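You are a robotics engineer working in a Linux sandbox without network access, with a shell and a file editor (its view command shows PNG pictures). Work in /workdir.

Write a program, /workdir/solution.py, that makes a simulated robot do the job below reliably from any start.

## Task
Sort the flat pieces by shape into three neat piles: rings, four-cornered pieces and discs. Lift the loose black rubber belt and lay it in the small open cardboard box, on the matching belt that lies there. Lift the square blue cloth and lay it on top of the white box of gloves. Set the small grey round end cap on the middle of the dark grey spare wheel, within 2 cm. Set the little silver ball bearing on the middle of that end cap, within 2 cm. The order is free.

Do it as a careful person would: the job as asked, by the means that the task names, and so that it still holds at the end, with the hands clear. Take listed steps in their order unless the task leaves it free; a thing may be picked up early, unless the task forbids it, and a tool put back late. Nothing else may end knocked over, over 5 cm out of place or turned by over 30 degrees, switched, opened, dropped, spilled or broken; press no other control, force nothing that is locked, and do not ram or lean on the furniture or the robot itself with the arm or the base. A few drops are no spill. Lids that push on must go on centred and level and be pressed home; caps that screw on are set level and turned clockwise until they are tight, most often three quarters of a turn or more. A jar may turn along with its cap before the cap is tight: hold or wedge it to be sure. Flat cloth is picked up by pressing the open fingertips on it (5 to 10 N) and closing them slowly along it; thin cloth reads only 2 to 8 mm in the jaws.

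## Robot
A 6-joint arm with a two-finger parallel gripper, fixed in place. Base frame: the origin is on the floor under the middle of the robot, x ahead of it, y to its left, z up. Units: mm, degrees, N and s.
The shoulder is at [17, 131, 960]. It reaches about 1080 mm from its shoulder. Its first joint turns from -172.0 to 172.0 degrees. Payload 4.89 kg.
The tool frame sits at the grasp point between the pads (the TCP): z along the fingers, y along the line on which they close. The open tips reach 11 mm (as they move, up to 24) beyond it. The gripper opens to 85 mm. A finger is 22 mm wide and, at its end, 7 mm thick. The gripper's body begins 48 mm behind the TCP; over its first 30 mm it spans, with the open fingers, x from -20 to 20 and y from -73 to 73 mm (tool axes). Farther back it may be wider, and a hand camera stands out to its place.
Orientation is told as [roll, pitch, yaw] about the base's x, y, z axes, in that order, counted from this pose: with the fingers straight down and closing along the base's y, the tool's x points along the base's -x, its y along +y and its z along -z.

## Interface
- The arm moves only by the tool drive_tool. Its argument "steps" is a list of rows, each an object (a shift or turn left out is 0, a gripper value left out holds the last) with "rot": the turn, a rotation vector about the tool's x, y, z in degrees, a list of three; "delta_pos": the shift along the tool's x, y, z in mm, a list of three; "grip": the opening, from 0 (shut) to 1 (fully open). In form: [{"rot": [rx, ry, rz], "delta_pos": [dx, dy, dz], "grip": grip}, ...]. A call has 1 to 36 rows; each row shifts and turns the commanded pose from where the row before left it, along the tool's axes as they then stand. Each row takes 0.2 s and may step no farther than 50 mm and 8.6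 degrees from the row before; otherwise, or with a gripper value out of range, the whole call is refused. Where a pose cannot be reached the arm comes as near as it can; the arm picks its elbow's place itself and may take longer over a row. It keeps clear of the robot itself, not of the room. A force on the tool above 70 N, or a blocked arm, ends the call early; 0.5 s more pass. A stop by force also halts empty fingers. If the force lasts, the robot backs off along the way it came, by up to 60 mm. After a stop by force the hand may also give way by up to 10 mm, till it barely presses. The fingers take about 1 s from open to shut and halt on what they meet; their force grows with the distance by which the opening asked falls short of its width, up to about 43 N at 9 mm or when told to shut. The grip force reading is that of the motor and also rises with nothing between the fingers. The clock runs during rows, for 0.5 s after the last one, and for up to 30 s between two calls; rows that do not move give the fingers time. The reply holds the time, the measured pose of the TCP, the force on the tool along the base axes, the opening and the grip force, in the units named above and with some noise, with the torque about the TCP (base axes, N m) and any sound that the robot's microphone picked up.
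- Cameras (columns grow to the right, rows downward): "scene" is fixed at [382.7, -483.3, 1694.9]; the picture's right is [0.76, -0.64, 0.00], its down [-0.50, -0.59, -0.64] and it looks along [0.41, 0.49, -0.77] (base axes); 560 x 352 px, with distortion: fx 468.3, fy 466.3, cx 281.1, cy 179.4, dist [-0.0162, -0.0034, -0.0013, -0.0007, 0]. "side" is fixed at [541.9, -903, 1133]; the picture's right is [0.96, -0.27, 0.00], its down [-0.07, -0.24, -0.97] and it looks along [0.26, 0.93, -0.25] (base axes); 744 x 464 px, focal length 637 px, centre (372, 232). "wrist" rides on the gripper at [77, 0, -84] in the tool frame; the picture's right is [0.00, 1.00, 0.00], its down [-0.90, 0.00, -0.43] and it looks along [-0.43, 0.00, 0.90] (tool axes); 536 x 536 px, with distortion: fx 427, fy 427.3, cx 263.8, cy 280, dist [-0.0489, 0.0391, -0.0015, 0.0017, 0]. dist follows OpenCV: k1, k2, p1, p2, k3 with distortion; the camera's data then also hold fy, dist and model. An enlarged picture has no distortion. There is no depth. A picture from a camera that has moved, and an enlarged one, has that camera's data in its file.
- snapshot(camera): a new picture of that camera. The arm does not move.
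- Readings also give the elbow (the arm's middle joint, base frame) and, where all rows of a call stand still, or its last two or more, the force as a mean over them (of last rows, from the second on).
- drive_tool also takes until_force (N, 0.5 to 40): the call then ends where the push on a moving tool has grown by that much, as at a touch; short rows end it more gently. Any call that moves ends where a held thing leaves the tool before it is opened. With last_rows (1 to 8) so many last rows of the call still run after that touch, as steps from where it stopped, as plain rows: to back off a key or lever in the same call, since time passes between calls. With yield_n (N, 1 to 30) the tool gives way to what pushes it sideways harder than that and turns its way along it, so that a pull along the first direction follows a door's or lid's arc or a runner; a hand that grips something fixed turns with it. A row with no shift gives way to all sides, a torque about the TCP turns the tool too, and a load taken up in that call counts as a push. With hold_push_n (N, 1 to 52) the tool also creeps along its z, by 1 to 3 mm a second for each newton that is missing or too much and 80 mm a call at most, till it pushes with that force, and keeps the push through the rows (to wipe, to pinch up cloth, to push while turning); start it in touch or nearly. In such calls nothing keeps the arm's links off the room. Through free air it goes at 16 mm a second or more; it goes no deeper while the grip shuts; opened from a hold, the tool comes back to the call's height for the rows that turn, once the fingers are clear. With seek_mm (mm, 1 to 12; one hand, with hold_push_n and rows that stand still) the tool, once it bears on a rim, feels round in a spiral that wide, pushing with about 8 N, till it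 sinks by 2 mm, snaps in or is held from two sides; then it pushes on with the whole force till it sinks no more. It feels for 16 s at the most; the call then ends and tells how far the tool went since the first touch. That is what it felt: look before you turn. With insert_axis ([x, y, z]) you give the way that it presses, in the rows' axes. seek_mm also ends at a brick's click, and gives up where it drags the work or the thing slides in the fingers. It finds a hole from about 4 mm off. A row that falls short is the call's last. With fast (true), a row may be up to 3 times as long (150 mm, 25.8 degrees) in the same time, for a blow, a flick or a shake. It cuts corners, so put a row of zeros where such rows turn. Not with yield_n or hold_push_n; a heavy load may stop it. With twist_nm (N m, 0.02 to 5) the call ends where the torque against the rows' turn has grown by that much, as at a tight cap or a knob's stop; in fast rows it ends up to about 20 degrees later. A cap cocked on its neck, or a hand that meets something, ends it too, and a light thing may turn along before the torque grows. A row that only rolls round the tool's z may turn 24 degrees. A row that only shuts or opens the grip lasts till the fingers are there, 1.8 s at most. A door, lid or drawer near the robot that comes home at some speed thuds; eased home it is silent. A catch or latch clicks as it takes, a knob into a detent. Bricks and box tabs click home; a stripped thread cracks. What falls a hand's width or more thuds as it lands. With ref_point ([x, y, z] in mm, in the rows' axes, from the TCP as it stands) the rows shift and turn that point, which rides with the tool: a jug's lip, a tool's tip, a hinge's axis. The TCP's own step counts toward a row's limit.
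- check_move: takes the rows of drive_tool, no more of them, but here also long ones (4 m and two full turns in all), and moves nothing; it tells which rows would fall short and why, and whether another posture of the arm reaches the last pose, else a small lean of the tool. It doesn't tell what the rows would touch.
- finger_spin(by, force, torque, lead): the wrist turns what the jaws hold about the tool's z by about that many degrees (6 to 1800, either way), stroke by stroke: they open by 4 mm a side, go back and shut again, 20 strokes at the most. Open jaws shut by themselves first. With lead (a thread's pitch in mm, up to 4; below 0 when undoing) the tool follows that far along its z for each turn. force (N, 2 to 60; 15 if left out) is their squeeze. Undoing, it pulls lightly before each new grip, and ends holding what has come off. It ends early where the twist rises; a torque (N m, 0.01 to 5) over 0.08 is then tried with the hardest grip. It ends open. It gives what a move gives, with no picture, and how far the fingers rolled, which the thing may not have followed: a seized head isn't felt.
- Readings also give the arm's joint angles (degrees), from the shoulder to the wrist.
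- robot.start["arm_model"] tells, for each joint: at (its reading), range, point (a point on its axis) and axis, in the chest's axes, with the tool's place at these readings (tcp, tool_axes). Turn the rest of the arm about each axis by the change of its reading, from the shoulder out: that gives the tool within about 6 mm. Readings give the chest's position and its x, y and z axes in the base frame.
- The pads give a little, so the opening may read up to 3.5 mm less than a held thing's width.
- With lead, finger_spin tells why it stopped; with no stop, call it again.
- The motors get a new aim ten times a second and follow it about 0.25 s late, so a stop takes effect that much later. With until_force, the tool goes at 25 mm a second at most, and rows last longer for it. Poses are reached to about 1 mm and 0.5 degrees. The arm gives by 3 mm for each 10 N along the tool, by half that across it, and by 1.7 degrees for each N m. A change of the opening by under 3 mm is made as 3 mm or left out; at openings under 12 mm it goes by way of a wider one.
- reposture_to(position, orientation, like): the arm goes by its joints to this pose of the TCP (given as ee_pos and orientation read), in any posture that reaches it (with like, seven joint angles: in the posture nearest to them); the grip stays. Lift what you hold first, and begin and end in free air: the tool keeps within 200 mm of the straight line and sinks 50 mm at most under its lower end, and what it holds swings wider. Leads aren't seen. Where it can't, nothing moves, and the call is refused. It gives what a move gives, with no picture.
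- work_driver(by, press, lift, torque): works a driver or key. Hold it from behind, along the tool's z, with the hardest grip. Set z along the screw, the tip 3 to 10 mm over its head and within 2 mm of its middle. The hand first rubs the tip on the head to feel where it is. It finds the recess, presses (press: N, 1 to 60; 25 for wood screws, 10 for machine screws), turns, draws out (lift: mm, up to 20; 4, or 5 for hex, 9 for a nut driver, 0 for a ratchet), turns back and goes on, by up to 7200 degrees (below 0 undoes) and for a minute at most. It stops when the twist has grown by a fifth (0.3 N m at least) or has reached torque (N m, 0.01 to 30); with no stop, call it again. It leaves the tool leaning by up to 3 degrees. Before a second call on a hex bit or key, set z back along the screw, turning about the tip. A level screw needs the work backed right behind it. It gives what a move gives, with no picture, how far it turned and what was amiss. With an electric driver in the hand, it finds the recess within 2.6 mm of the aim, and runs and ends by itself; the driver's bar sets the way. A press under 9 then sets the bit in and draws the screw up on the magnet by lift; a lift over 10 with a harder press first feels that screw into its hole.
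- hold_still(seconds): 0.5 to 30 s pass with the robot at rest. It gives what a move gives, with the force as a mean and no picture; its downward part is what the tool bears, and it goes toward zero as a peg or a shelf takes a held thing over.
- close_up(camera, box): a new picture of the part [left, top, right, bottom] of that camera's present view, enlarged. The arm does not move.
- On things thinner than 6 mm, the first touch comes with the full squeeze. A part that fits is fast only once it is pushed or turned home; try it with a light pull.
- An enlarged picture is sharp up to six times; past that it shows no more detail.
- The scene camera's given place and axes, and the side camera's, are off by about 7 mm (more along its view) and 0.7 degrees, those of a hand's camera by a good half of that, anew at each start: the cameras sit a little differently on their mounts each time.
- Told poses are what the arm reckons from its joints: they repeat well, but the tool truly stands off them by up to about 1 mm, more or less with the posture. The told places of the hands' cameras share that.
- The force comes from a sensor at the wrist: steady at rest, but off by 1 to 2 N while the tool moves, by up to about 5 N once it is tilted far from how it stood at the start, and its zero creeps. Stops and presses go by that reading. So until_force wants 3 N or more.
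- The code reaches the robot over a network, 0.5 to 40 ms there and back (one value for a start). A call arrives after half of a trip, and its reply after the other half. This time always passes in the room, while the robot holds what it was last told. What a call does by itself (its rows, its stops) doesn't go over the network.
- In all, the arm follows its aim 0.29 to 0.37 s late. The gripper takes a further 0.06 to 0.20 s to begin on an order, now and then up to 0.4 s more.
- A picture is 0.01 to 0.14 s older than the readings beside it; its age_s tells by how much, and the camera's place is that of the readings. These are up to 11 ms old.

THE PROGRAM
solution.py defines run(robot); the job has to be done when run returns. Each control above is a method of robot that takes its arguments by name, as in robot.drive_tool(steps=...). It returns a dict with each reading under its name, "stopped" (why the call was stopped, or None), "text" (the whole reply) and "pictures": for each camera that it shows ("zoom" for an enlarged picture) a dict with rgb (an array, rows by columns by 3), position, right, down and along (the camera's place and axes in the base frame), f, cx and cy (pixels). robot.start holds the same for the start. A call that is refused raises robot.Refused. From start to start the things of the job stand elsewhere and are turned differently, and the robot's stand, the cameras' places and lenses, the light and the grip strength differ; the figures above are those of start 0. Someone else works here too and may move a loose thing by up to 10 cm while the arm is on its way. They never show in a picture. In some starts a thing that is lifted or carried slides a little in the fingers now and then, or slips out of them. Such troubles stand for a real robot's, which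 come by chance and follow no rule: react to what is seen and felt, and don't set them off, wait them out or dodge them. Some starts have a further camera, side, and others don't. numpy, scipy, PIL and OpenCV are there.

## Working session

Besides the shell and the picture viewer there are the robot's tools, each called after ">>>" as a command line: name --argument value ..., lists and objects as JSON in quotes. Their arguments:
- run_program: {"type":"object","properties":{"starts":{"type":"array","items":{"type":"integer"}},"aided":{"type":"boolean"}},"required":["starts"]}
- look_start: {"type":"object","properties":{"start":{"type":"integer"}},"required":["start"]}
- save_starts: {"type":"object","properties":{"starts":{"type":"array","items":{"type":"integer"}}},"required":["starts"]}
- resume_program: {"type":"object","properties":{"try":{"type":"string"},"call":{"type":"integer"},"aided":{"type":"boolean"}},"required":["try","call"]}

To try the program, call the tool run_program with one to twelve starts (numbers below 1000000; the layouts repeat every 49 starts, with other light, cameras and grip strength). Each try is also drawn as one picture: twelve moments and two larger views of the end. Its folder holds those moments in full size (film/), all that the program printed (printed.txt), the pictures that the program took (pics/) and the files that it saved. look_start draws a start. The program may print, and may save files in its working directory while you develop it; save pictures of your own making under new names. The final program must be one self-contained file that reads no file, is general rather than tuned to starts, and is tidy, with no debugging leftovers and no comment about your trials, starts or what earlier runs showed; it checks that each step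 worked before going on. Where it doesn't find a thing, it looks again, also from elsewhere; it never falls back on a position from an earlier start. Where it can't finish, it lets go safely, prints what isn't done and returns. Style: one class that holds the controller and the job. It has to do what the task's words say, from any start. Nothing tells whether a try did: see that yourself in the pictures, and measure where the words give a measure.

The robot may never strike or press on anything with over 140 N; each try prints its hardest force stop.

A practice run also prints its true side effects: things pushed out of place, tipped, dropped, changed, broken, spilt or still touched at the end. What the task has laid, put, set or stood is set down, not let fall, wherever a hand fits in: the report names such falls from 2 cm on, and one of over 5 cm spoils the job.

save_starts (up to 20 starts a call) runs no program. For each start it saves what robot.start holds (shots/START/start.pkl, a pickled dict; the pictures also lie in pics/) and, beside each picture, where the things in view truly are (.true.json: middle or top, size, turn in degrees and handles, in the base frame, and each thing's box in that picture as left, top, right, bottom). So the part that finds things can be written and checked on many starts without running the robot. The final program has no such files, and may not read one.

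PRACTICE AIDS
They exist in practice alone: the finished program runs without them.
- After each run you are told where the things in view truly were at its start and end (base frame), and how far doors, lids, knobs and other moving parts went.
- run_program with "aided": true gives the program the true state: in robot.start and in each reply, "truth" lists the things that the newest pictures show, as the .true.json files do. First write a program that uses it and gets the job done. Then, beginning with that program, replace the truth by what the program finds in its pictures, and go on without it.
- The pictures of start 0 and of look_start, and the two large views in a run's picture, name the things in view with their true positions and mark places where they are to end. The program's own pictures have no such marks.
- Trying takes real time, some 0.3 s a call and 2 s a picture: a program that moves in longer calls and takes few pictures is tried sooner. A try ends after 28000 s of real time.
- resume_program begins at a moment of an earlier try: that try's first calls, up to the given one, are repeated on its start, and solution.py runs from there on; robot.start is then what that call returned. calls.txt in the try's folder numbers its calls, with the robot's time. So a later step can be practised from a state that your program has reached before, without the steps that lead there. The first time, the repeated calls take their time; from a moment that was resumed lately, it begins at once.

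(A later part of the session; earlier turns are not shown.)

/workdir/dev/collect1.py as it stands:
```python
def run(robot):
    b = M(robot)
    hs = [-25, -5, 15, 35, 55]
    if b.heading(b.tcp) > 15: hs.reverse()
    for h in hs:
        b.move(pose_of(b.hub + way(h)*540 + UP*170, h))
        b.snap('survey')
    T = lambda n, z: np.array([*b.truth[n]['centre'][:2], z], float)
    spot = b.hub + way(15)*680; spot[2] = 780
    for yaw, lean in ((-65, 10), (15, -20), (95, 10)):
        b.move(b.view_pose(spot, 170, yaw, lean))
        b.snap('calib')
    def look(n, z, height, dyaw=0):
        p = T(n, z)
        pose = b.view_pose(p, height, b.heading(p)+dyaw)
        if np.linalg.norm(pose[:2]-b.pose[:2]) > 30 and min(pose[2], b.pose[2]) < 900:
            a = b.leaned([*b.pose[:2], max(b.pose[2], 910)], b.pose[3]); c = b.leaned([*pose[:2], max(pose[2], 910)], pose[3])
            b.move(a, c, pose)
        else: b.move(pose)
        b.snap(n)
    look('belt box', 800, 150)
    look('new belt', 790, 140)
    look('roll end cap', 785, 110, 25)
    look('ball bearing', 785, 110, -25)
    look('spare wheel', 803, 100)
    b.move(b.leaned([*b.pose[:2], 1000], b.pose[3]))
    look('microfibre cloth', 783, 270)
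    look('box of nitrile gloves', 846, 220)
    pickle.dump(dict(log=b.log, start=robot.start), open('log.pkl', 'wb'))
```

View /workdir/v/m1.png

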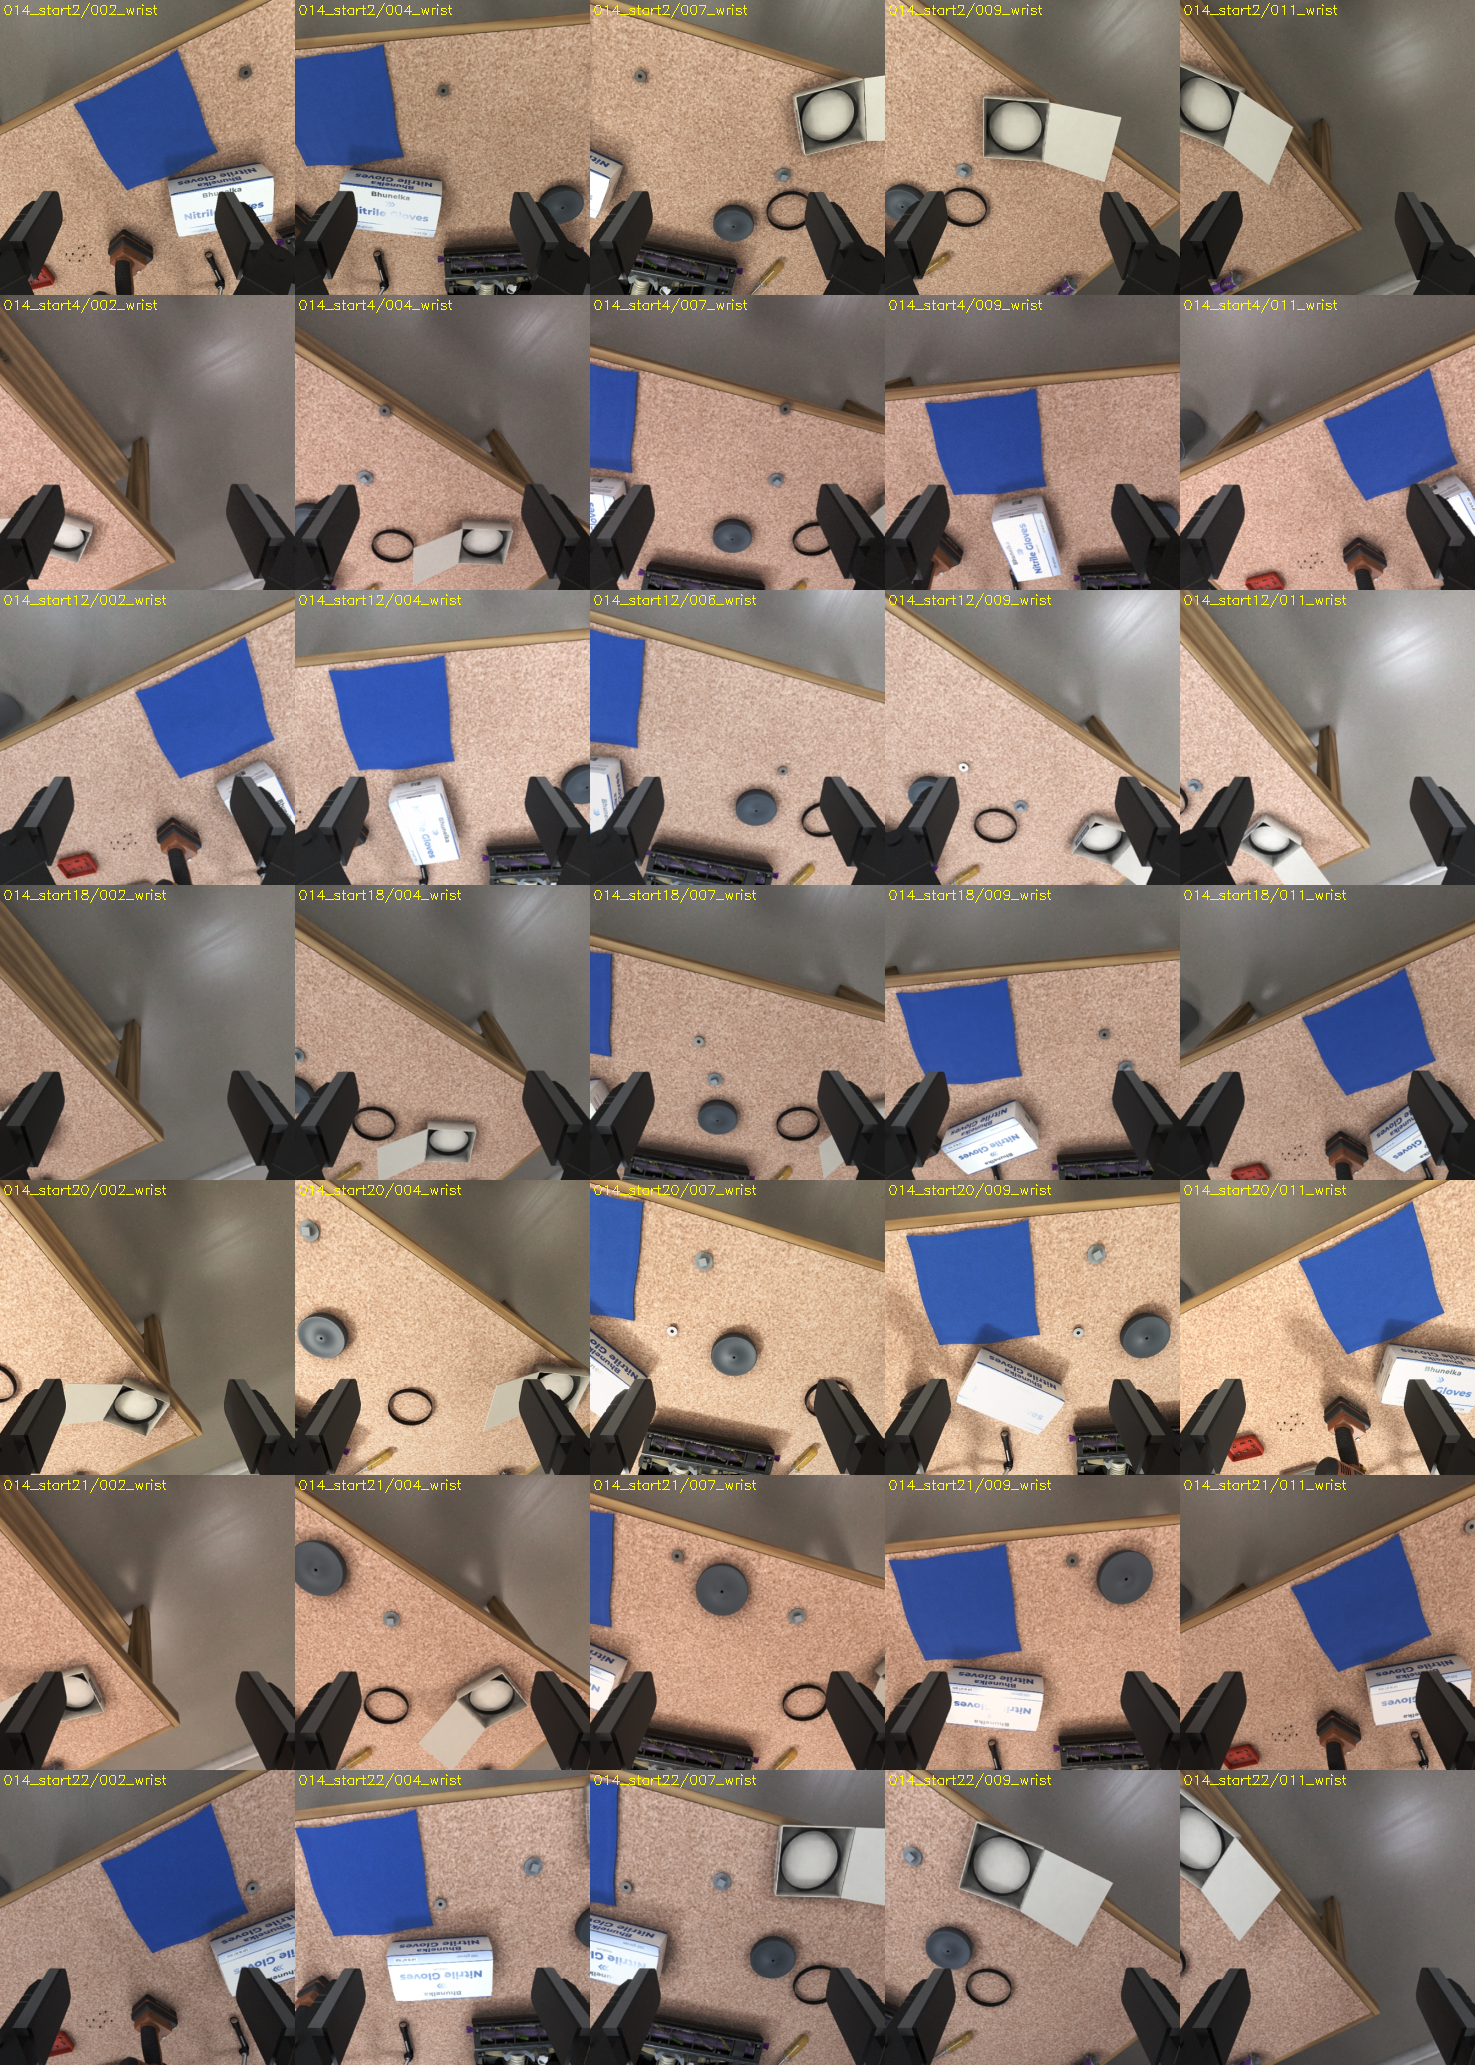

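View /workdir/v/m2.png

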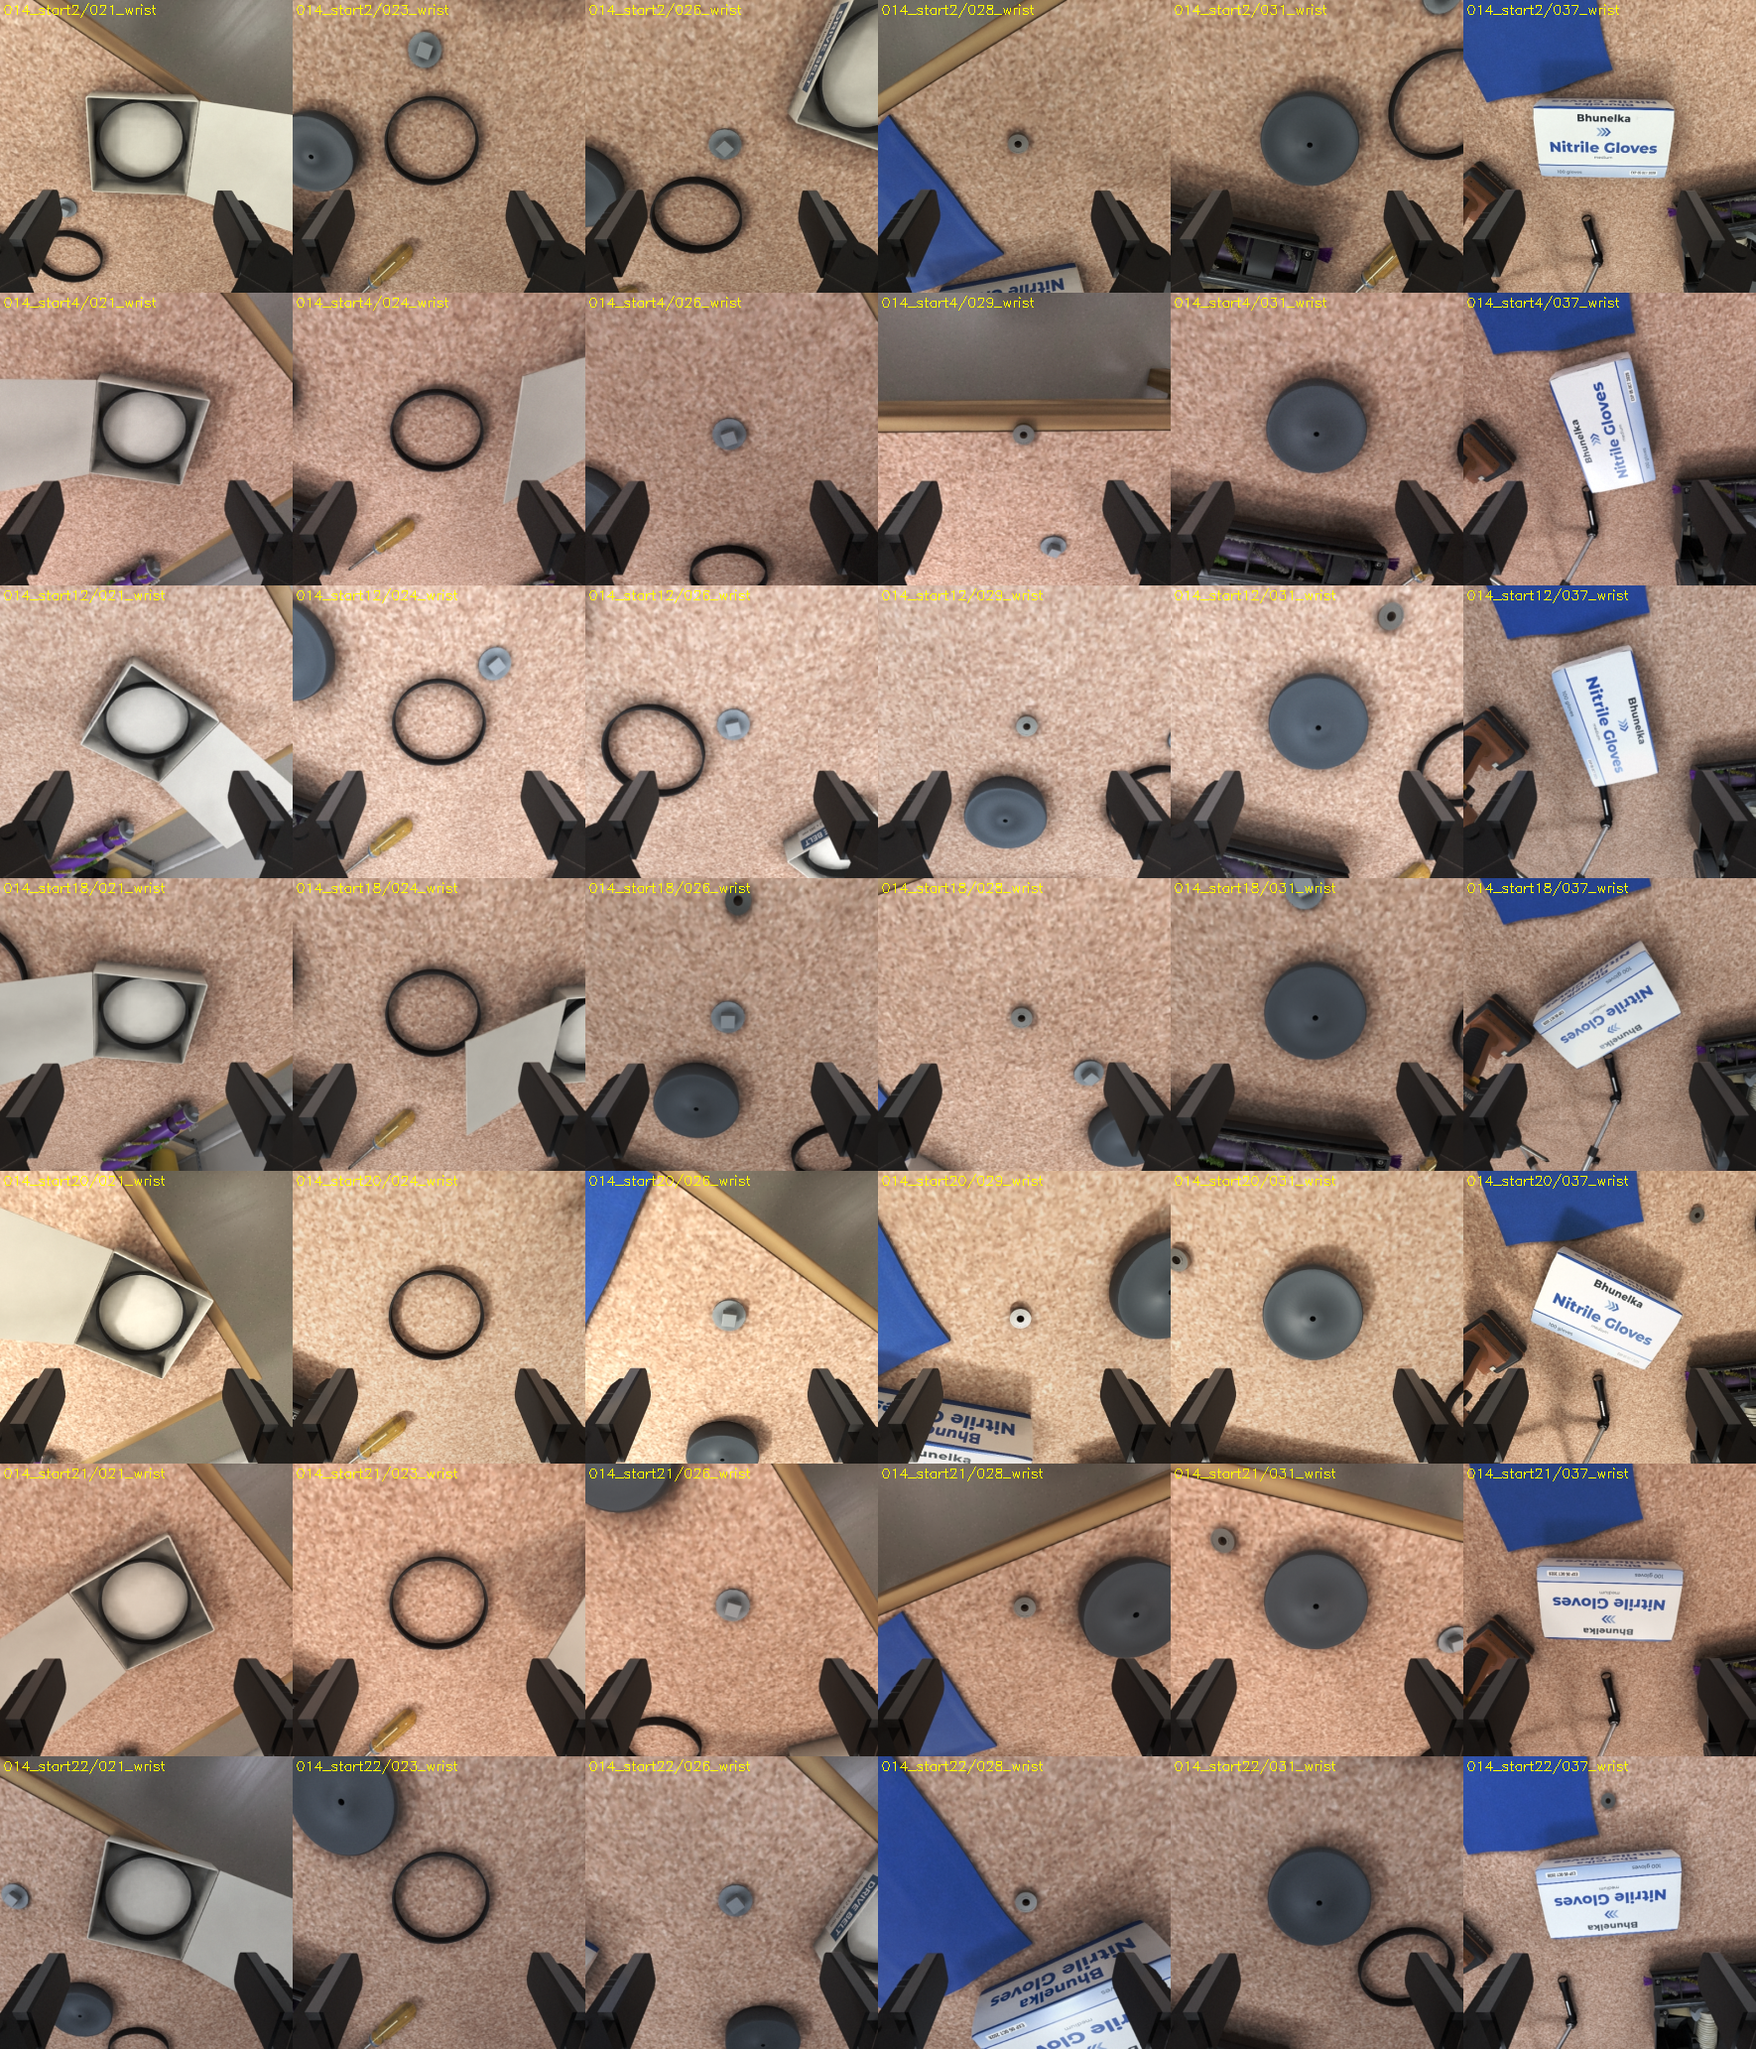

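```bash
cd /workdir; cat > dev/t_cal.py <<'EOF'
import numpy as np, cv2, pickle, glob, time, sys
from scipy.spatial.transform import Rotation
from scipy.optimize import least_squares
def lens(p): return np.array([[p['f'],0,p['cx']],[0,p.get('fy',p['f']),p['cy']],[0,0,1.]]), np.array(p.get('dist',[0]*5),float)
def mount(p, c):
    A = np.array([p['right'],p['down'],p['along']],float).T
    return np.array(p['position'])+A@c[:3], A@Rotation.from_rotvec(c[3:6],degrees=True).as_matrix()
def rays(p, px):
    K,d = lens(p)
    u = cv2.undistortPoints(np.asarray(px,float).reshape(-1,1,2),K,d).reshape(-1,2)
    return np.c_[u,np.ones(len(u))]
def cast(p,c,r,z):
    e,A = mount(p,c); w = r@A.T
    return e[:2]+w[:,:2]*((z-e[2])/w[:,2])[:,None]
def project(p,c,P):
    e,A = mount(p,c); K,d = lens(p)
    q=(P-e)@A; x,y=q[...,0]/q[...,2],q[...,1]/q[...,2]; r=x*x+y*y
    k=1+r*(d[0]+r*(d[1]+r*d[4]))
    return np.stack([K[0,0]*(x*k+2*d[2]*x*y+d[3]*(r+2*x*x))+K[0,2], K[1,1]*(y*k+d[2]*(r+2*y*y)+2*d[3]*x*y)+K[1,2]],-1)
sift = cv2.SIFT_create(3000, contrastThreshold=0.02)
for f in sorted(glob.glob('runs/014*/log.pkl')):
    D = pickle.load(open(f,'rb')); L = D['log']
    t=time.time()
    pics=[e['pic'] for e in L if e['tag'] in('survey','calib')]
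    F=[]
    for p in pics:
        k,d=sift.detectAndCompute(cv2.cvtColor(p['rgb'],cv2.COLOR_RGB2GRAY),None)
        F.append((rays(p,[x.pt for x in k]),d))
    pairs=[]
    for i,j in [(0,1),(1,2),(2,3),(3,4),(5,6),(6,7),(5,7)]:
        m=[a for a,b in cv2.BFMatcher().knnMatch(F[i][1],F[j][1],k=2) if a.distance<0.8*b.distance]
        pairs.append((i,j,F[i][0][[a.queryIdx for a in m]],F[j][0][[a.trainIdx for a in m]]))
    zs=np.arange(400,1000,4.)
    c=np.zeros(7)
    def gaps(c): return np.vstack([cast(pics[i],c,a,c[6])-cast(pics[j],c,b,c[6]) for i,j,a,b in pairs])
    votes=[(np.linalg.norm(gaps(np.r_[np.zeros(6),z]),axis=1)<5).sum() for z in zs]
    c[6]=zs[np.argmax(votes)]; z0=c[6]
    for lim in (18,5,1.5):
        keep=np.linalg.norm(gaps(c),axis=1)<lim
        c=least_squares(lambda c: np.r_[gaps(c)[keep].ravel(), c[:3]/8, c[3:6]/0.8], c, loss='soft_l1', f_scale=0.5).x
    g=np.linalg.norm(gaps(c),axis=1)
    n=np.cumsum([0]+[len(p[2]) for p in pairs])
    print(f.split('/')[1], z0, c.round(2), [(int((g[a:b]<1.5).sum()),int(b-a)) for a,b in zip(n[:-1],n[1:])], np.median(g[g<1.5]).round(2), round(time.time()-t,1))
    np.save(f.replace('log.pkl','cal.npy'),c)
EOF
python dev/t_cal.py
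```

```text
014_start1 780.0 [ 1.8400e+00 -3.8000e-01  2.7300e+00  4.0000e-02  1.9000e-01  2.2000e-01
  7.8046e+02] [(464, 540), (782, 856), (927, 1002), (480, 572), (1038, 1102), (1126, 1164), (627, 697)] 0.38 1.4
014_start12 768.0 [-2.8200e+00  3.0500e+00 -5.4500e+00 -2.6000e-01 -2.8000e-01  7.0000e-02
  7.7972e+02] [(639, 727), (911, 1005), (1113, 1183), (551, 612), (1225, 1284), (1218, 1274), (595, 659)] 0.28 1.6
014_start18 772.0 [-5.5000e-01  3.5700e+00  8.5000e-01 -3.2000e-01  2.3000e-01  3.5000e-01
  7.7946e+02] [(533, 595), (914, 966), (1069, 1117), (565, 671), (1270, 1302), (1268, 1313), (691, 730)] 0.44 1.6
014_start2 772.0 [ 2.9000e+00  1.0500e+00 -7.8900e+00  3.3000e-01  3.4000e-01 -3.4000e-01
  7.7939e+02] [(707, 832), (1228, 1285), (861, 908), (380, 438), (1170, 1217), (1302, 1352), (633, 680)] 0.5 1.5
014_start20 784.0 [-2.4000e-01 -2.6100e+00 -3.4500e+00  1.0000e-02  2.9000e-01 -9.0000e-02
  7.8003e+02] [(716, 772), (1046, 1078), (887, 959), (656, 744), (1009, 1050), (1026, 1064), (369, 421)] 0.35 1.6
014_start21 776.0 [-2.6000e+00 -1.7000e-01  5.1400e+00 -1.4000e-01  2.0000e-02  1.0000e-02
  7.7881e+02] [(677, 725), (965, 1029), (1017, 1096), (624, 732), (1184, 1233), (1194, 1249), (475, 513)] 0.25 1.5
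014_start22 788.0 [-2.2200e+00 -4.7000e-01  1.4200e+00  4.0000e-02 -6.1000e-01  3.2000e-01
  7.8019e+02] [(648, 751), (1000, 1125), (837, 886), (492, 543), (1130, 1172), (1172, 1223), (561, 618)] 0.28 1.6
014_start4 776.0 [ 1.1100e+00  3.1000e+00 -1.3600e+00  1.2000e-01 -1.7000e-01  3.1000e-01
  7.8008e+02] [(440, 530), (779, 980), (811, 876), (523, 613), (1114, 1158), (1166, 1206), (578, 609)] 0.47 1.5
```

```bash
cd /workdir; cat > dev/t_col.py <<'EOF'
exec(open('dev/t_cal.py').read().split('sift =')[0])
np.set_printoptions(precision=2, suppress=True, linewidth=200)
def way(a): a=np.radians(a); return np.array([np.cos(a),np.sin(a),0.])
rows={}
for f in sorted(glob.glob('runs/014*/log.pkl')):
    D = pickle.load(open(f,'rb')); L = D['log']; c=np.load(f.replace('log.pkl','cal.npy'))
    T=L[-1]['truth']
    if 'start1/' in f: print(T['belt box'], T['box of nitrile gloves'], list(T))
    def feat(p):
        im=cv2.GaussianBlur(p['rgb'].astype(np.float32),(0,0),1.0)+6
        l=np.log(im); return np.dstack([l.mean(2), l[...,0]-l[...,2], l[...,0]-l[...,1]])
    def samp(tag,P):
        p=[e['pic'] for e in L if e['tag']==tag][0]
        F=feat(p); uv=project(p,c,np.array(P)).round().astype(int).clip(0,535)
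        ck=F[(F[...,1]>0.25)&(F[...,2]>0.1)]; m=np.median(ck,0)
        v=F[uv[:,1],uv[:,0]]
        return np.r_[np.median(v,0)-[m[0],0,0]], m, ck.std(0)
    ring=lambda n,r,z:[np.r_[T[n]['centre'][:2],z]+r*way(a) for a in range(0,360,15)]
    b=T['belt box']; byaw=b.get('turn',b.get('yaw',0))
    out={}
    out['cap']=samp('roll end cap',ring('roll end cap',14,783))
    out['boss']=samp('roll end cap',ring('roll end cap',4,795))
    out['bear']=samp('ball bearing',ring('ball bearing',7.5,787))
    out['bore']=samp('ball bearing',ring('ball bearing',1.5,787))
    out['wheel']=samp('spare wheel',ring('spare wheel',35,803))
    out['belt']=samp('new belt',ring('new belt',53.5,789))
    out['floor']=samp('belt box',ring('belt box',25,784))
    out['lid']=samp('belt box',[np.r_[b['centre'][:2],830]+95*way(byaw+90)+k*way(byaw) for k in range(-30,30,3)])
    out['cloth']=samp('microfibre cloth',ring('microfibre cloth',60,784))
    out['glove']=samp('box of nitrile gloves',ring('box of nitrile gloves',40,846))
    rows.setdefault('cork',[]).append(out['cap'][1]); rows.setdefault('corksd',[]).append(out['cap'][2])
    for k,v in out.items(): rows.setdefault(k,[]).append(v[0]-[0,*v[1][1:]])
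for k,v in rows.items():
    v=np.array(v); print(k.ljust(7),'L',v[:,0],'RB',v[:,1],'RG',v[:,2])
EOF
python dev/t_col.py
```

```text
{'name': 'belt box', 'centre': [783.0, 357.0, 796.0], 'size': [125.0, 125.0, 32.0], 'yaw': -158.0, 'tilt': 0, 'foot_top_z': [780.0, 812.0]} {'name': 'box of nitrile gloves', 'centre': [966.0, -200.0, 813.0], 'size': [215.0, 122.0, 66.0], 'yaw': -4.0, 'tilt': 0, 'foot_top_z': [780.0, 846.0]} ['roll end cap', 'spare wheel', 'ball bearing', 'new belt', 'belt box', 'microfibre cloth', 'box of nitrile gloves', 'boxed belt', 'belt box lid', 'worn brush roll', 'worn bristle barrel', 'black sole plate', 'amber screwdriver', 'stretched belt', 'white height cam', 'brown cordless drill', 'yellow direction slider', 'brown-band battery', 'drill clutch ring', 'drill chuck', 'east vacuum wheel', 'black pen torch', 'piece of grit', 'sole plate screw']
cork    L [5.21 5.23 5.02 4.97 5.32 5.1  4.97 4.98] RB [0.37 0.28 0.32 0.39 0.37 0.43 0.3  0.33] RG [0.18 0.17 0.19 0.2  0.18 0.25 0.19 0.22]
corksd  L [0.24 0.14 0.18 0.23 0.32 0.4  0.16 0.18] RB [0.07 0.02 0.04 0.05 0.09 0.07 0.05 0.04] RG [0.03 0.02 0.02 0.03 0.03 0.03 0.02 0.02]
cap     L [-0.17 -0.11 -0.23 -0.25 -0.17 -0.19 -0.28 -0.21] RB [-0.38 -0.42 -0.44 -0.45 -0.36 -0.42 -0.45 -0.44] RG [-0.22 -0.24 -0.25 -0.26 -0.2  -0.24 -0.26 -0.25]
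boss    L [-0.05  0.05 -0.08 -0.05 -0.03 -0.01 -0.1  -0.08] RB [-0.38 -0.41 -0.42 -0.44 -0.36 -0.41 -0.45 -0.43] RG [-0.21 -0.24 -0.25 -0.25 -0.2  -0.23 -0.26 -0.25]
bear    L [-0.08 -0.08 -0.26 -0.23  0.21 -0.17 -0.06 -0.34] RB [-0.29 -0.31 -0.31 -0.3  -0.3  -0.31 -0.36 -0.3 ] RG [-0.18 -0.21 -0.19 -0.18 -0.16 -0.19 -0.22 -0.19]
bore    L [-2.2  -1.55 -1.84 -1.63 -2.33 -1.47 -1.8  -1.39] RB [ 0.11 -0.03  0.03 -0.04  0.36  0.03  0.05  0.01] RG [ 0.1  -0.    0.02 -0.02  0.14  0.01  0.02 -0.  ]
wheel   L [-0.51 -0.55 -0.64 -0.6  -0.54 -0.67 -0.66 -0.62] RB [-0.45 -0.52 -0.49 -0.51 -0.43 -0.48 -0.51 -0.49] RG [-0.25 -0.29 -0.27 -0.28 -0.23 -0.26 -0.29 -0.27]
belt    L [-1.45 -1.3  -1.41 -1.37 -1.47 -1.16 -1.37 -1.27] RB [-0.14 -0.22 -0.22 -0.22 -0.05 -0.16 -0.24 -0.21] RG [-0.05 -0.1  -0.11 -0.1   0.01 -0.08 -0.12 -0.1 ]
floor   L [0.23 0.23 0.23 0.24 0.25 0.26 0.27 0.22] RB [-0.26 -0.26 -0.27 -0.27 -0.25 -0.27 -0.27 -0.27] RG [-0.16 -0.17 -0.18 -0.18 -0.15 -0.17 -0.18 -0.18]
lid     L [0.16 0.27 0.14 0.29 0.15 0.21 0.26 0.15] RB [-0.24 -0.26 -0.25 -0.28 -0.22 -0.25 -0.27 -0.25] RG [-0.15 -0.17 -0.17 -0.18 -0.14 -0.17 -0.18 -0.17]
cloth   L [-0.63 -0.55 -0.64 -0.62 -0.58 -0.61 -0.57 -0.64] RB [-1.45 -1.48 -1.48 -1.47 -1.44 -1.46 -1.47 -1.47] RG [-0.65 -0.67 -0.65 -0.65 -0.65 -0.64 -0.65 -0.65]
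glove   L [0.46 0.52 0.46 0.46 0.47 0.51 0.49 0.48] RB [-0.39 -0.34 -0.34 -0.38 -0.39 -0.37 -0.36 -0.36] RG [-0.21 -0.21 -0.21 -0.22 -0.2  -0.22 -0.22 -0.23]
```

```bash
cd /workdir; cat > dev/t_col2.py <<'EOF'
import numpy as np, cv2, pickle
ims=[]
for s,k in ((20,0),(20,4),(20,10),(1,3),(4,1),(2,3)):
    L=pickle.load(open(f'runs/014_start{s}/log.pkl','rb'))['log']
    p=L[k]['pic']; rgb=p['rgb']
    l=np.log(cv2.GaussianBlur(rgb.astype(np.float32),(0,0),1.0)+6)
    F=np.dstack([l.mean(2), l[...,0]-l[...,2], l[...,0]-l[...,1]])
    ref=np.log(cv2.GaussianBlur(L[6]['pic']['rgb'].astype(np.float32),(0,0),1.0)+6)
    rb,rg=np.median(ref[...,0]-ref[...,2]),np.median(ref[...,0]-ref[...,1])
    a=np.clip((rg-F[...,2])/0.25,0,1); b=np.clip((rb-F[...,1])/0.42,0,1)
    g=lambda x: np.dstack([(x*255).astype(np.uint8)]*3)
    ims.append(np.vstack([rgb[...,::-1],g(a),g(b)]))
cv2.imwrite('v/m1.png',cv2.resize(np.hstack(ims),None,fx=.55,fy=.55,interpolation=cv2.INTER_AREA))
EOF
python dev/t_col2.py
```

```text
(no output)
```

View /workdir/v/m1.png

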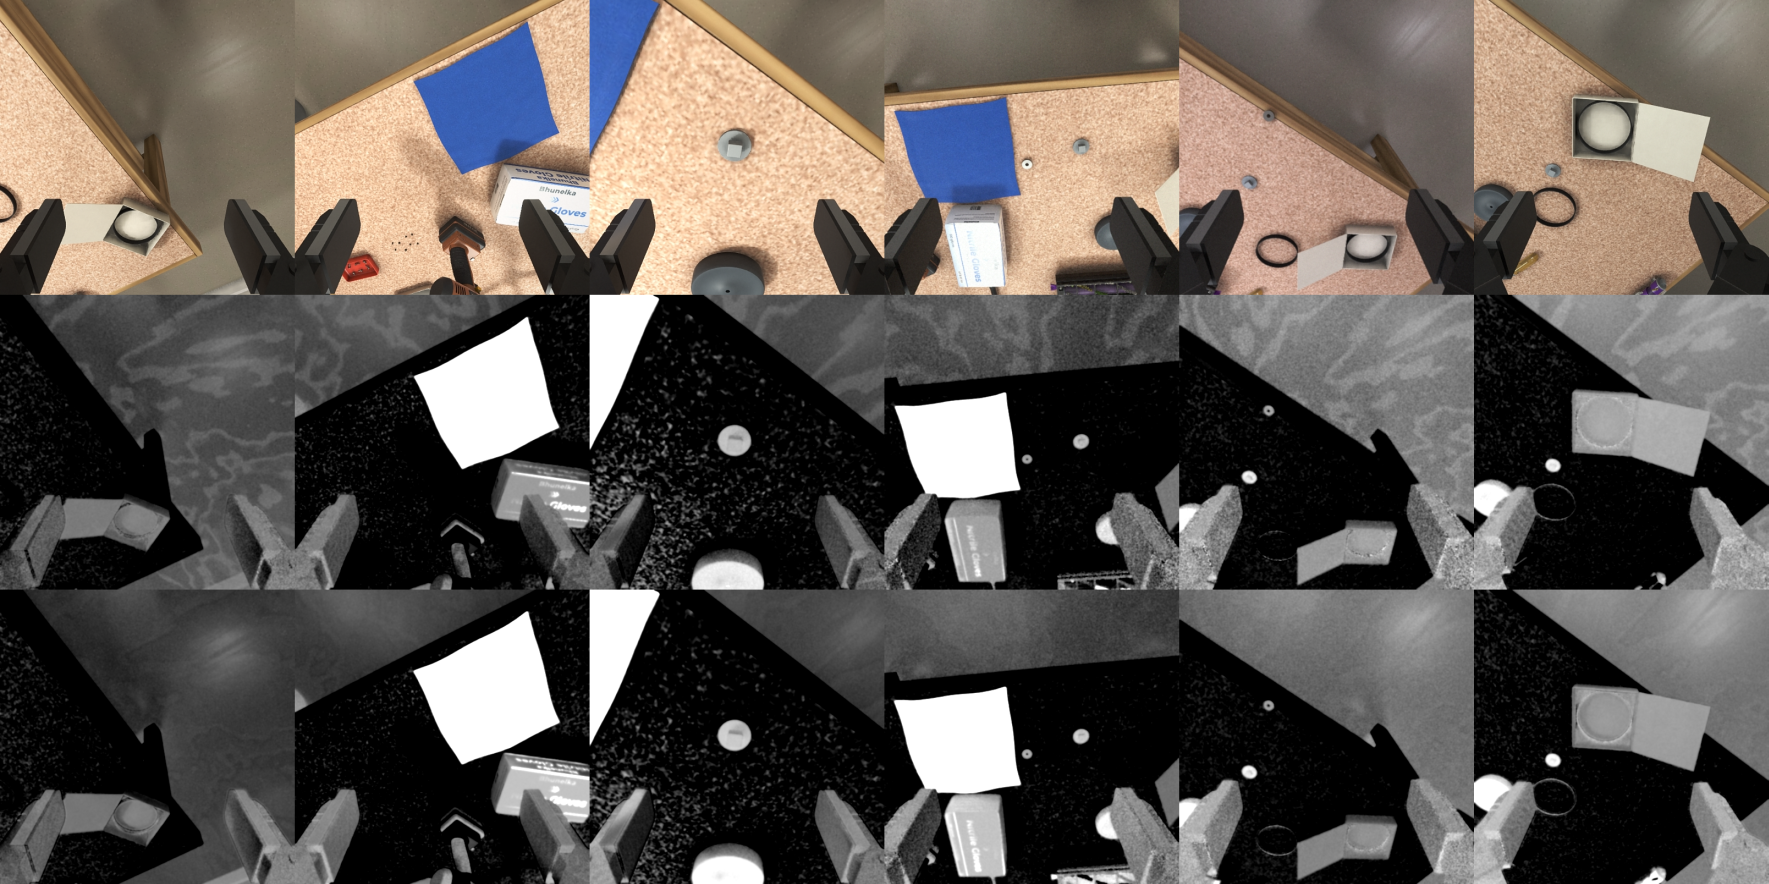

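```bash
cd /workdir; cat > dev/t_col3.py <<'EOF'
import numpy as np, cv2, pickle
np.set_printoptions(precision=2, suppress=True, linewidth=200)
ims=[]
for s,k in ((20,0),(20,4),(20,10),(1,3),(4,1),(2,3)):
    L=pickle.load(open(f'runs/014_start{s}/log.pkl','rb'))['log']
    p=L[k]['pic']; rgb=p['rgb']
    l=np.log(cv2.GaussianBlur(rgb.astype(np.float32),(0,0),1.0)+6)
    lum=l.mean(2)
    band=np.abs(lum-cv2.GaussianBlur(lum,(0,0),3))
    tex=cv2.medianBlur(np.clip(band*4000,0,255).astype(np.uint8),15)
    rb=cv2.GaussianBlur(l[...,0]-l[...,2],(0,0),3); rg=cv2.GaussianBlur(l[...,0]-l[...,1],(0,0),3)
    cm=lambda x: cv2.applyColorMap(np.clip(x*255,0,255).astype(np.uint8),cv2.COLORMAP_TURBO)
    ims.append(np.vstack([cm(tex/128.),cm((rb+0.2)/1.0),cm((rg+0.1)/0.5)]))
cv2.imwrite('v/m1.png',cv2.resize(np.hstack(ims),None,fx=.55,fy=.55,interpolation=cv2.INTER_AREA))
EOF
python dev/t_col3.py
```

```text
(no output)
```

View /workdir/v/m1.png

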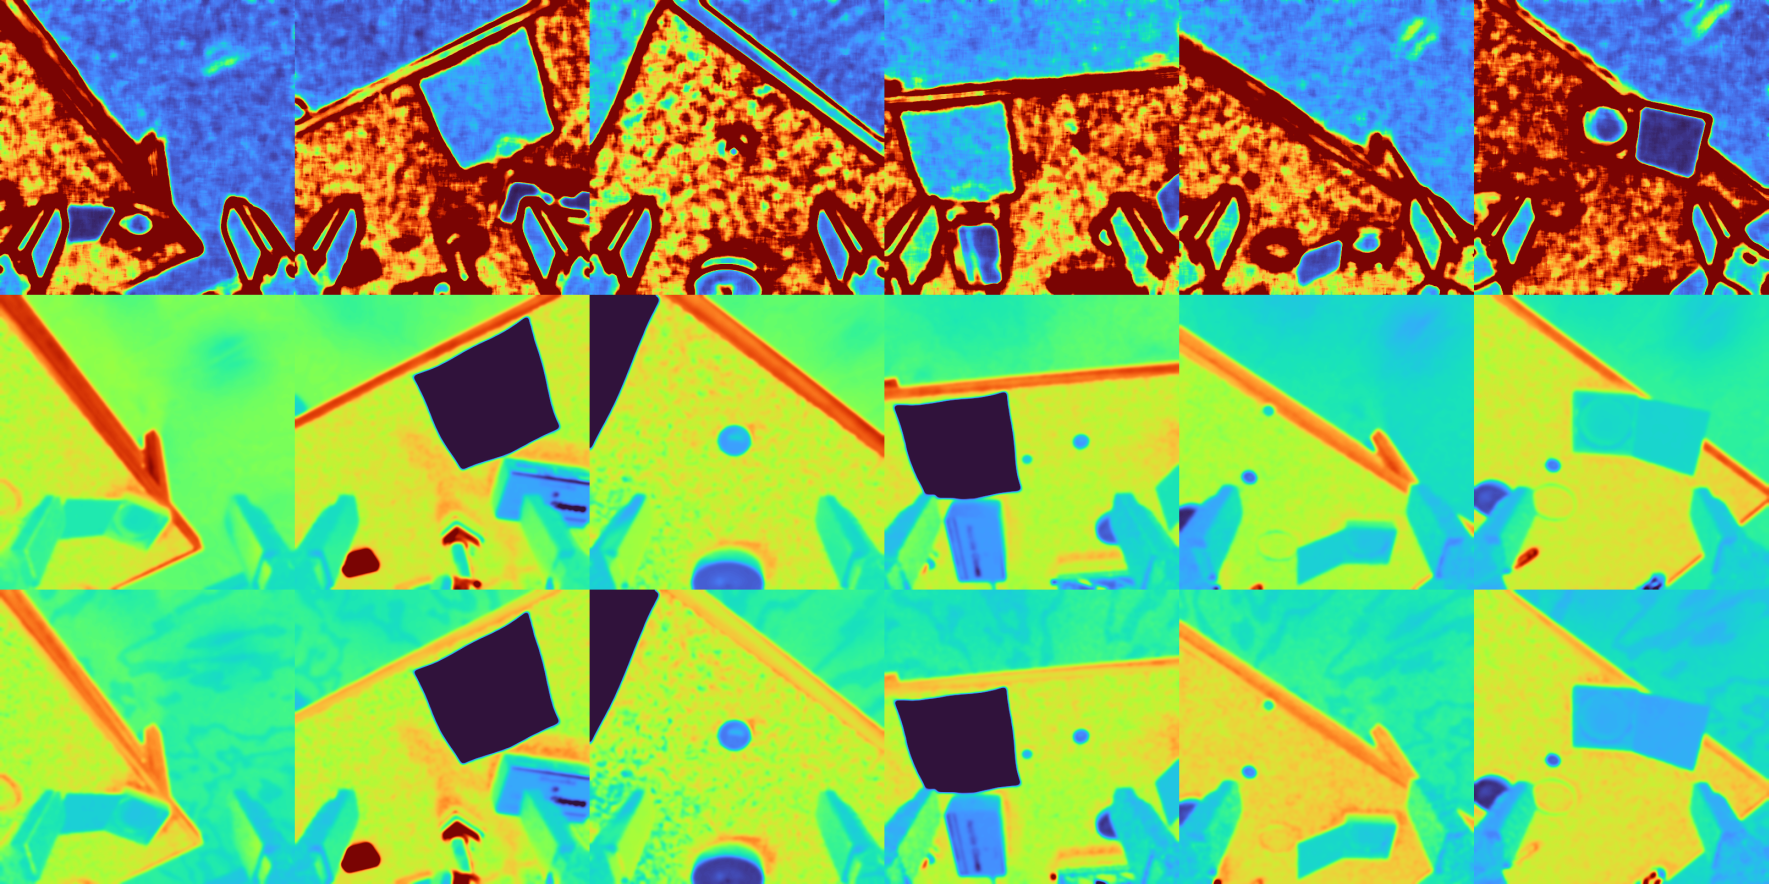

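```bash
cd /workdir; python - <<'EOF'
import pickle, cv2, numpy as np
L=pickle.load(open('runs/014_start1/log.pkl','rb'))['log']
for n,o in L[-1]['truth'].items():
    if n in ('stretched belt','white height cam','east vacuum wheel','black sole plate','worn brush roll','worn bristle barrel','black pen torch','brown-band battery','amber screwdriver','belt box lid','boxed belt'): print(n,o['centre'],o['size'],o.get('yaw'))
L=pickle.load(open('runs/013_start3/log.pkl','rb'))
ims=[]
for e in L:
    im=e['pic']['rgb'][150:500,95:445,::-1].copy(); cv2.putText(im,e['tag'],(3,14),0,.5,(0,255,255)); ims.append(im)
print([e['tag'] for e in L], L[0].keys())
cv2.imwrite('v/m1.png',np.vstack([np.hstack(ims[:5]),np.hstack(ims[5:10])]))
EOF
ls runs/009_start9/pics | grep png | tr '\n' ' '; ls runs/012_start9/pics | grep png | tr '\n' ' '
```

```text
000_scene.png 000_side.png 000_wrist.png 009_zoom.png 012_zoom.png 015_zoom.png 016_zoom.png 018_zoom.png 020_zoom.png 024_zoom.png 025_zoom.png 016_wrist.png 018_wrist.png 020_wrist.png 022_wrist.png 025_wrist.png 028_wrist.png 029_scene.png 030_zoom.png Traceback (most recent call last):
  File "<stdin>", line 4, in <module>
KeyError: 'size'
```

View /workdir/v/m1.png

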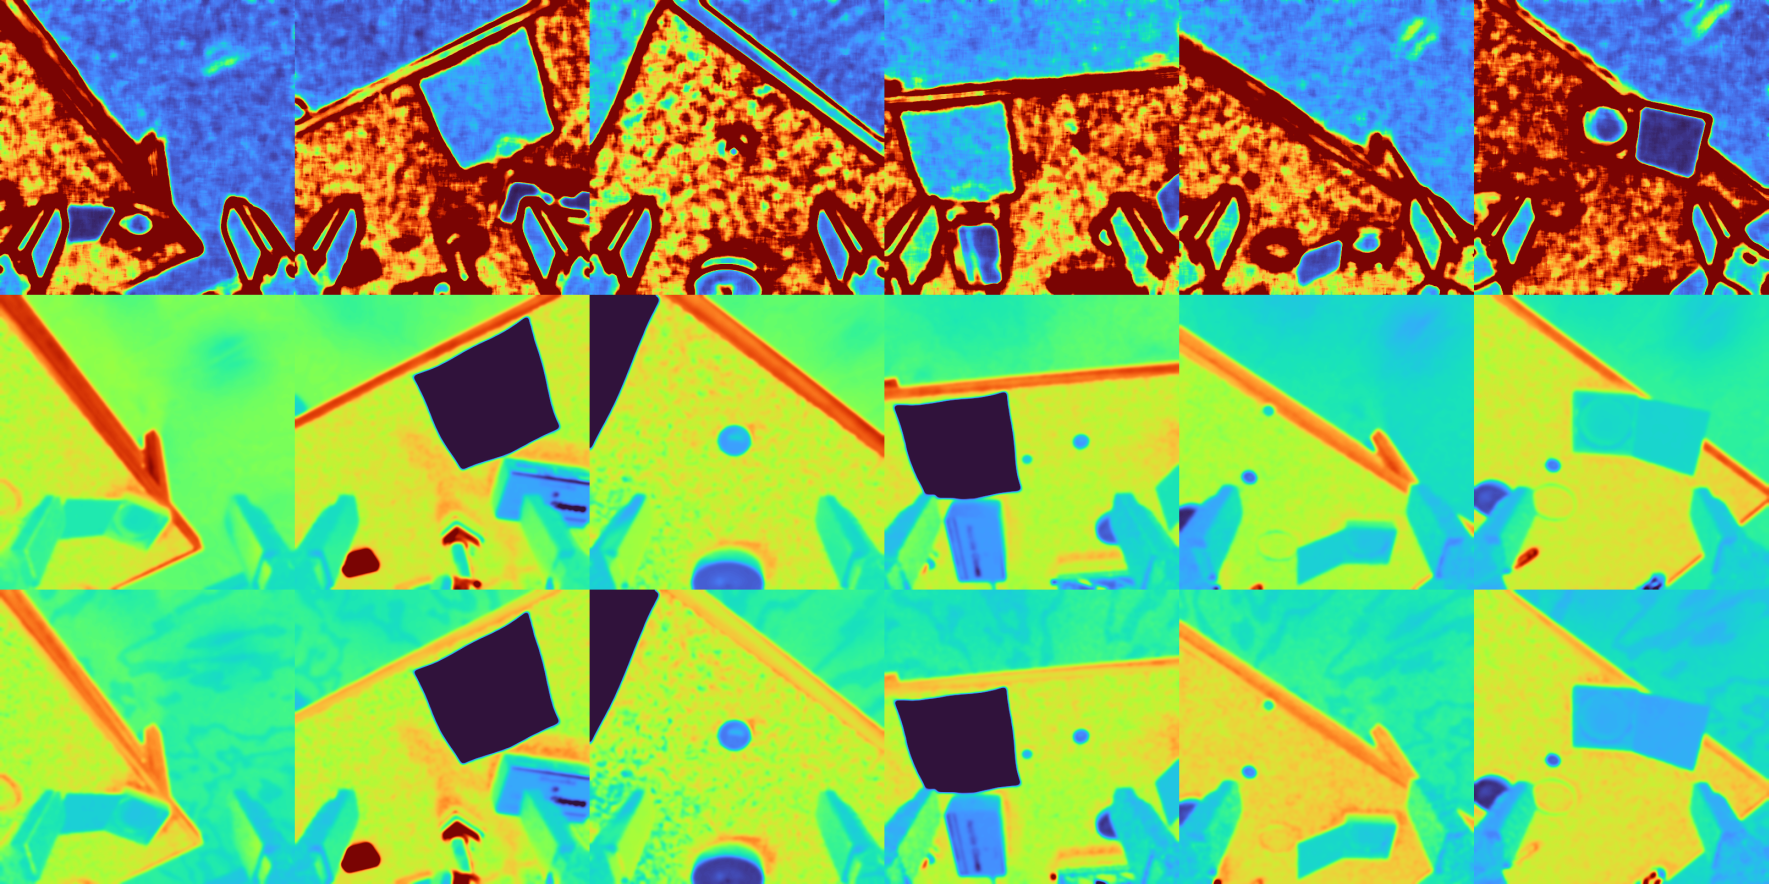

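```bash
cd /workdir; python - <<'EOF'
import pickle, cv2, numpy as np
L=pickle.load(open('runs/014_start1/log.pkl','rb'))['log']
for n,o in L[-1]['truth'].items():
    if n in ('stretched belt','white height cam','east vacuum wheel','black sole plate','belt box lid','boxed belt'): print(o)
L=pickle.load(open('runs/013_start3/log.pkl','rb'))
ims=[]
for e in L:
    im=e['pic']['rgb'][150:500,95:445,::-1].copy(); cv2.putText(im,e['tag'],(3,14),0,.5,(0,255,255)); ims.append(im)
print([e['tag'] for e in L], L[0].keys())
cv2.imwrite('v/m3.png',np.vstack([np.hstack(ims[:5]),np.hstack(ims[5:10])]))
EOF
```

```text
{'name': 'boxed belt', 'centre': [783.0, 357.0, 790.0], 'corners': [[838.0, 361.0, 796.0], [782.0, 412.0, 796.0], [728.0, 353.0, 796.0], [785.0, 302.0, 796.0]], 'top_z': 796.0}
{'name': 'belt box lid', 'centre': [827.0, 247.0, 845.0], 'handles': [[847.0, 197.0, 876.0]], 'moves': 'turns', 'axis': [0.93, 0.37, 0.0], 'pivot': [806.0, 299.0, 813.0], 'now': 150.0, 'shut_open': [0.0, 150.0]}
{'name': 'black sole plate', 'centre': [1212.0, 150.0, 861.0], 'size': [340.0, 230.0, 36.0], 'yaw': -90.0, 'tilt': 22, 'foot_top_z': [801.0, 921.0]}
{'name': 'stretched belt', 'centre': [1217.0, 259.0, 833.0], 'corners': [[1317.0, 253.0, 851.0], [1317.0, 265.0, 851.0], [1122.0, 265.0, 823.0], [1122.0, 253.0, 823.0]], 'top_z': 855.0}
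{'name': 'white height cam', 'centre': [1214.0, 152.0, 822.0], 'handles': [[1201.0, 152.0, 856.0]], 'moves': 'turns', 'axis': [-0.37, 0.0, 0.93], 'pivot': [1206.0, 152.0, 843.0], 'now': 0.0, 'shut_open': [0.0, 180.0]}
{'name': 'east vacuum wheel', 'centre': [1329.0, -7.0, 886.0], 'moves': 'turns', 'axis': [0.0, -1.0, 0.0], 'pivot': [1329.0, -8.0, 886.0], 'now': 0.0, 'shut_open': [0.0, 360.0]}
['cap', 'held', 'over', 'down', 'capdone', 'ball', 'held', 'over', 'down', 'done'] dict_keys(['tag', 'pic', 'reading', 'truth', 'cam'])
```

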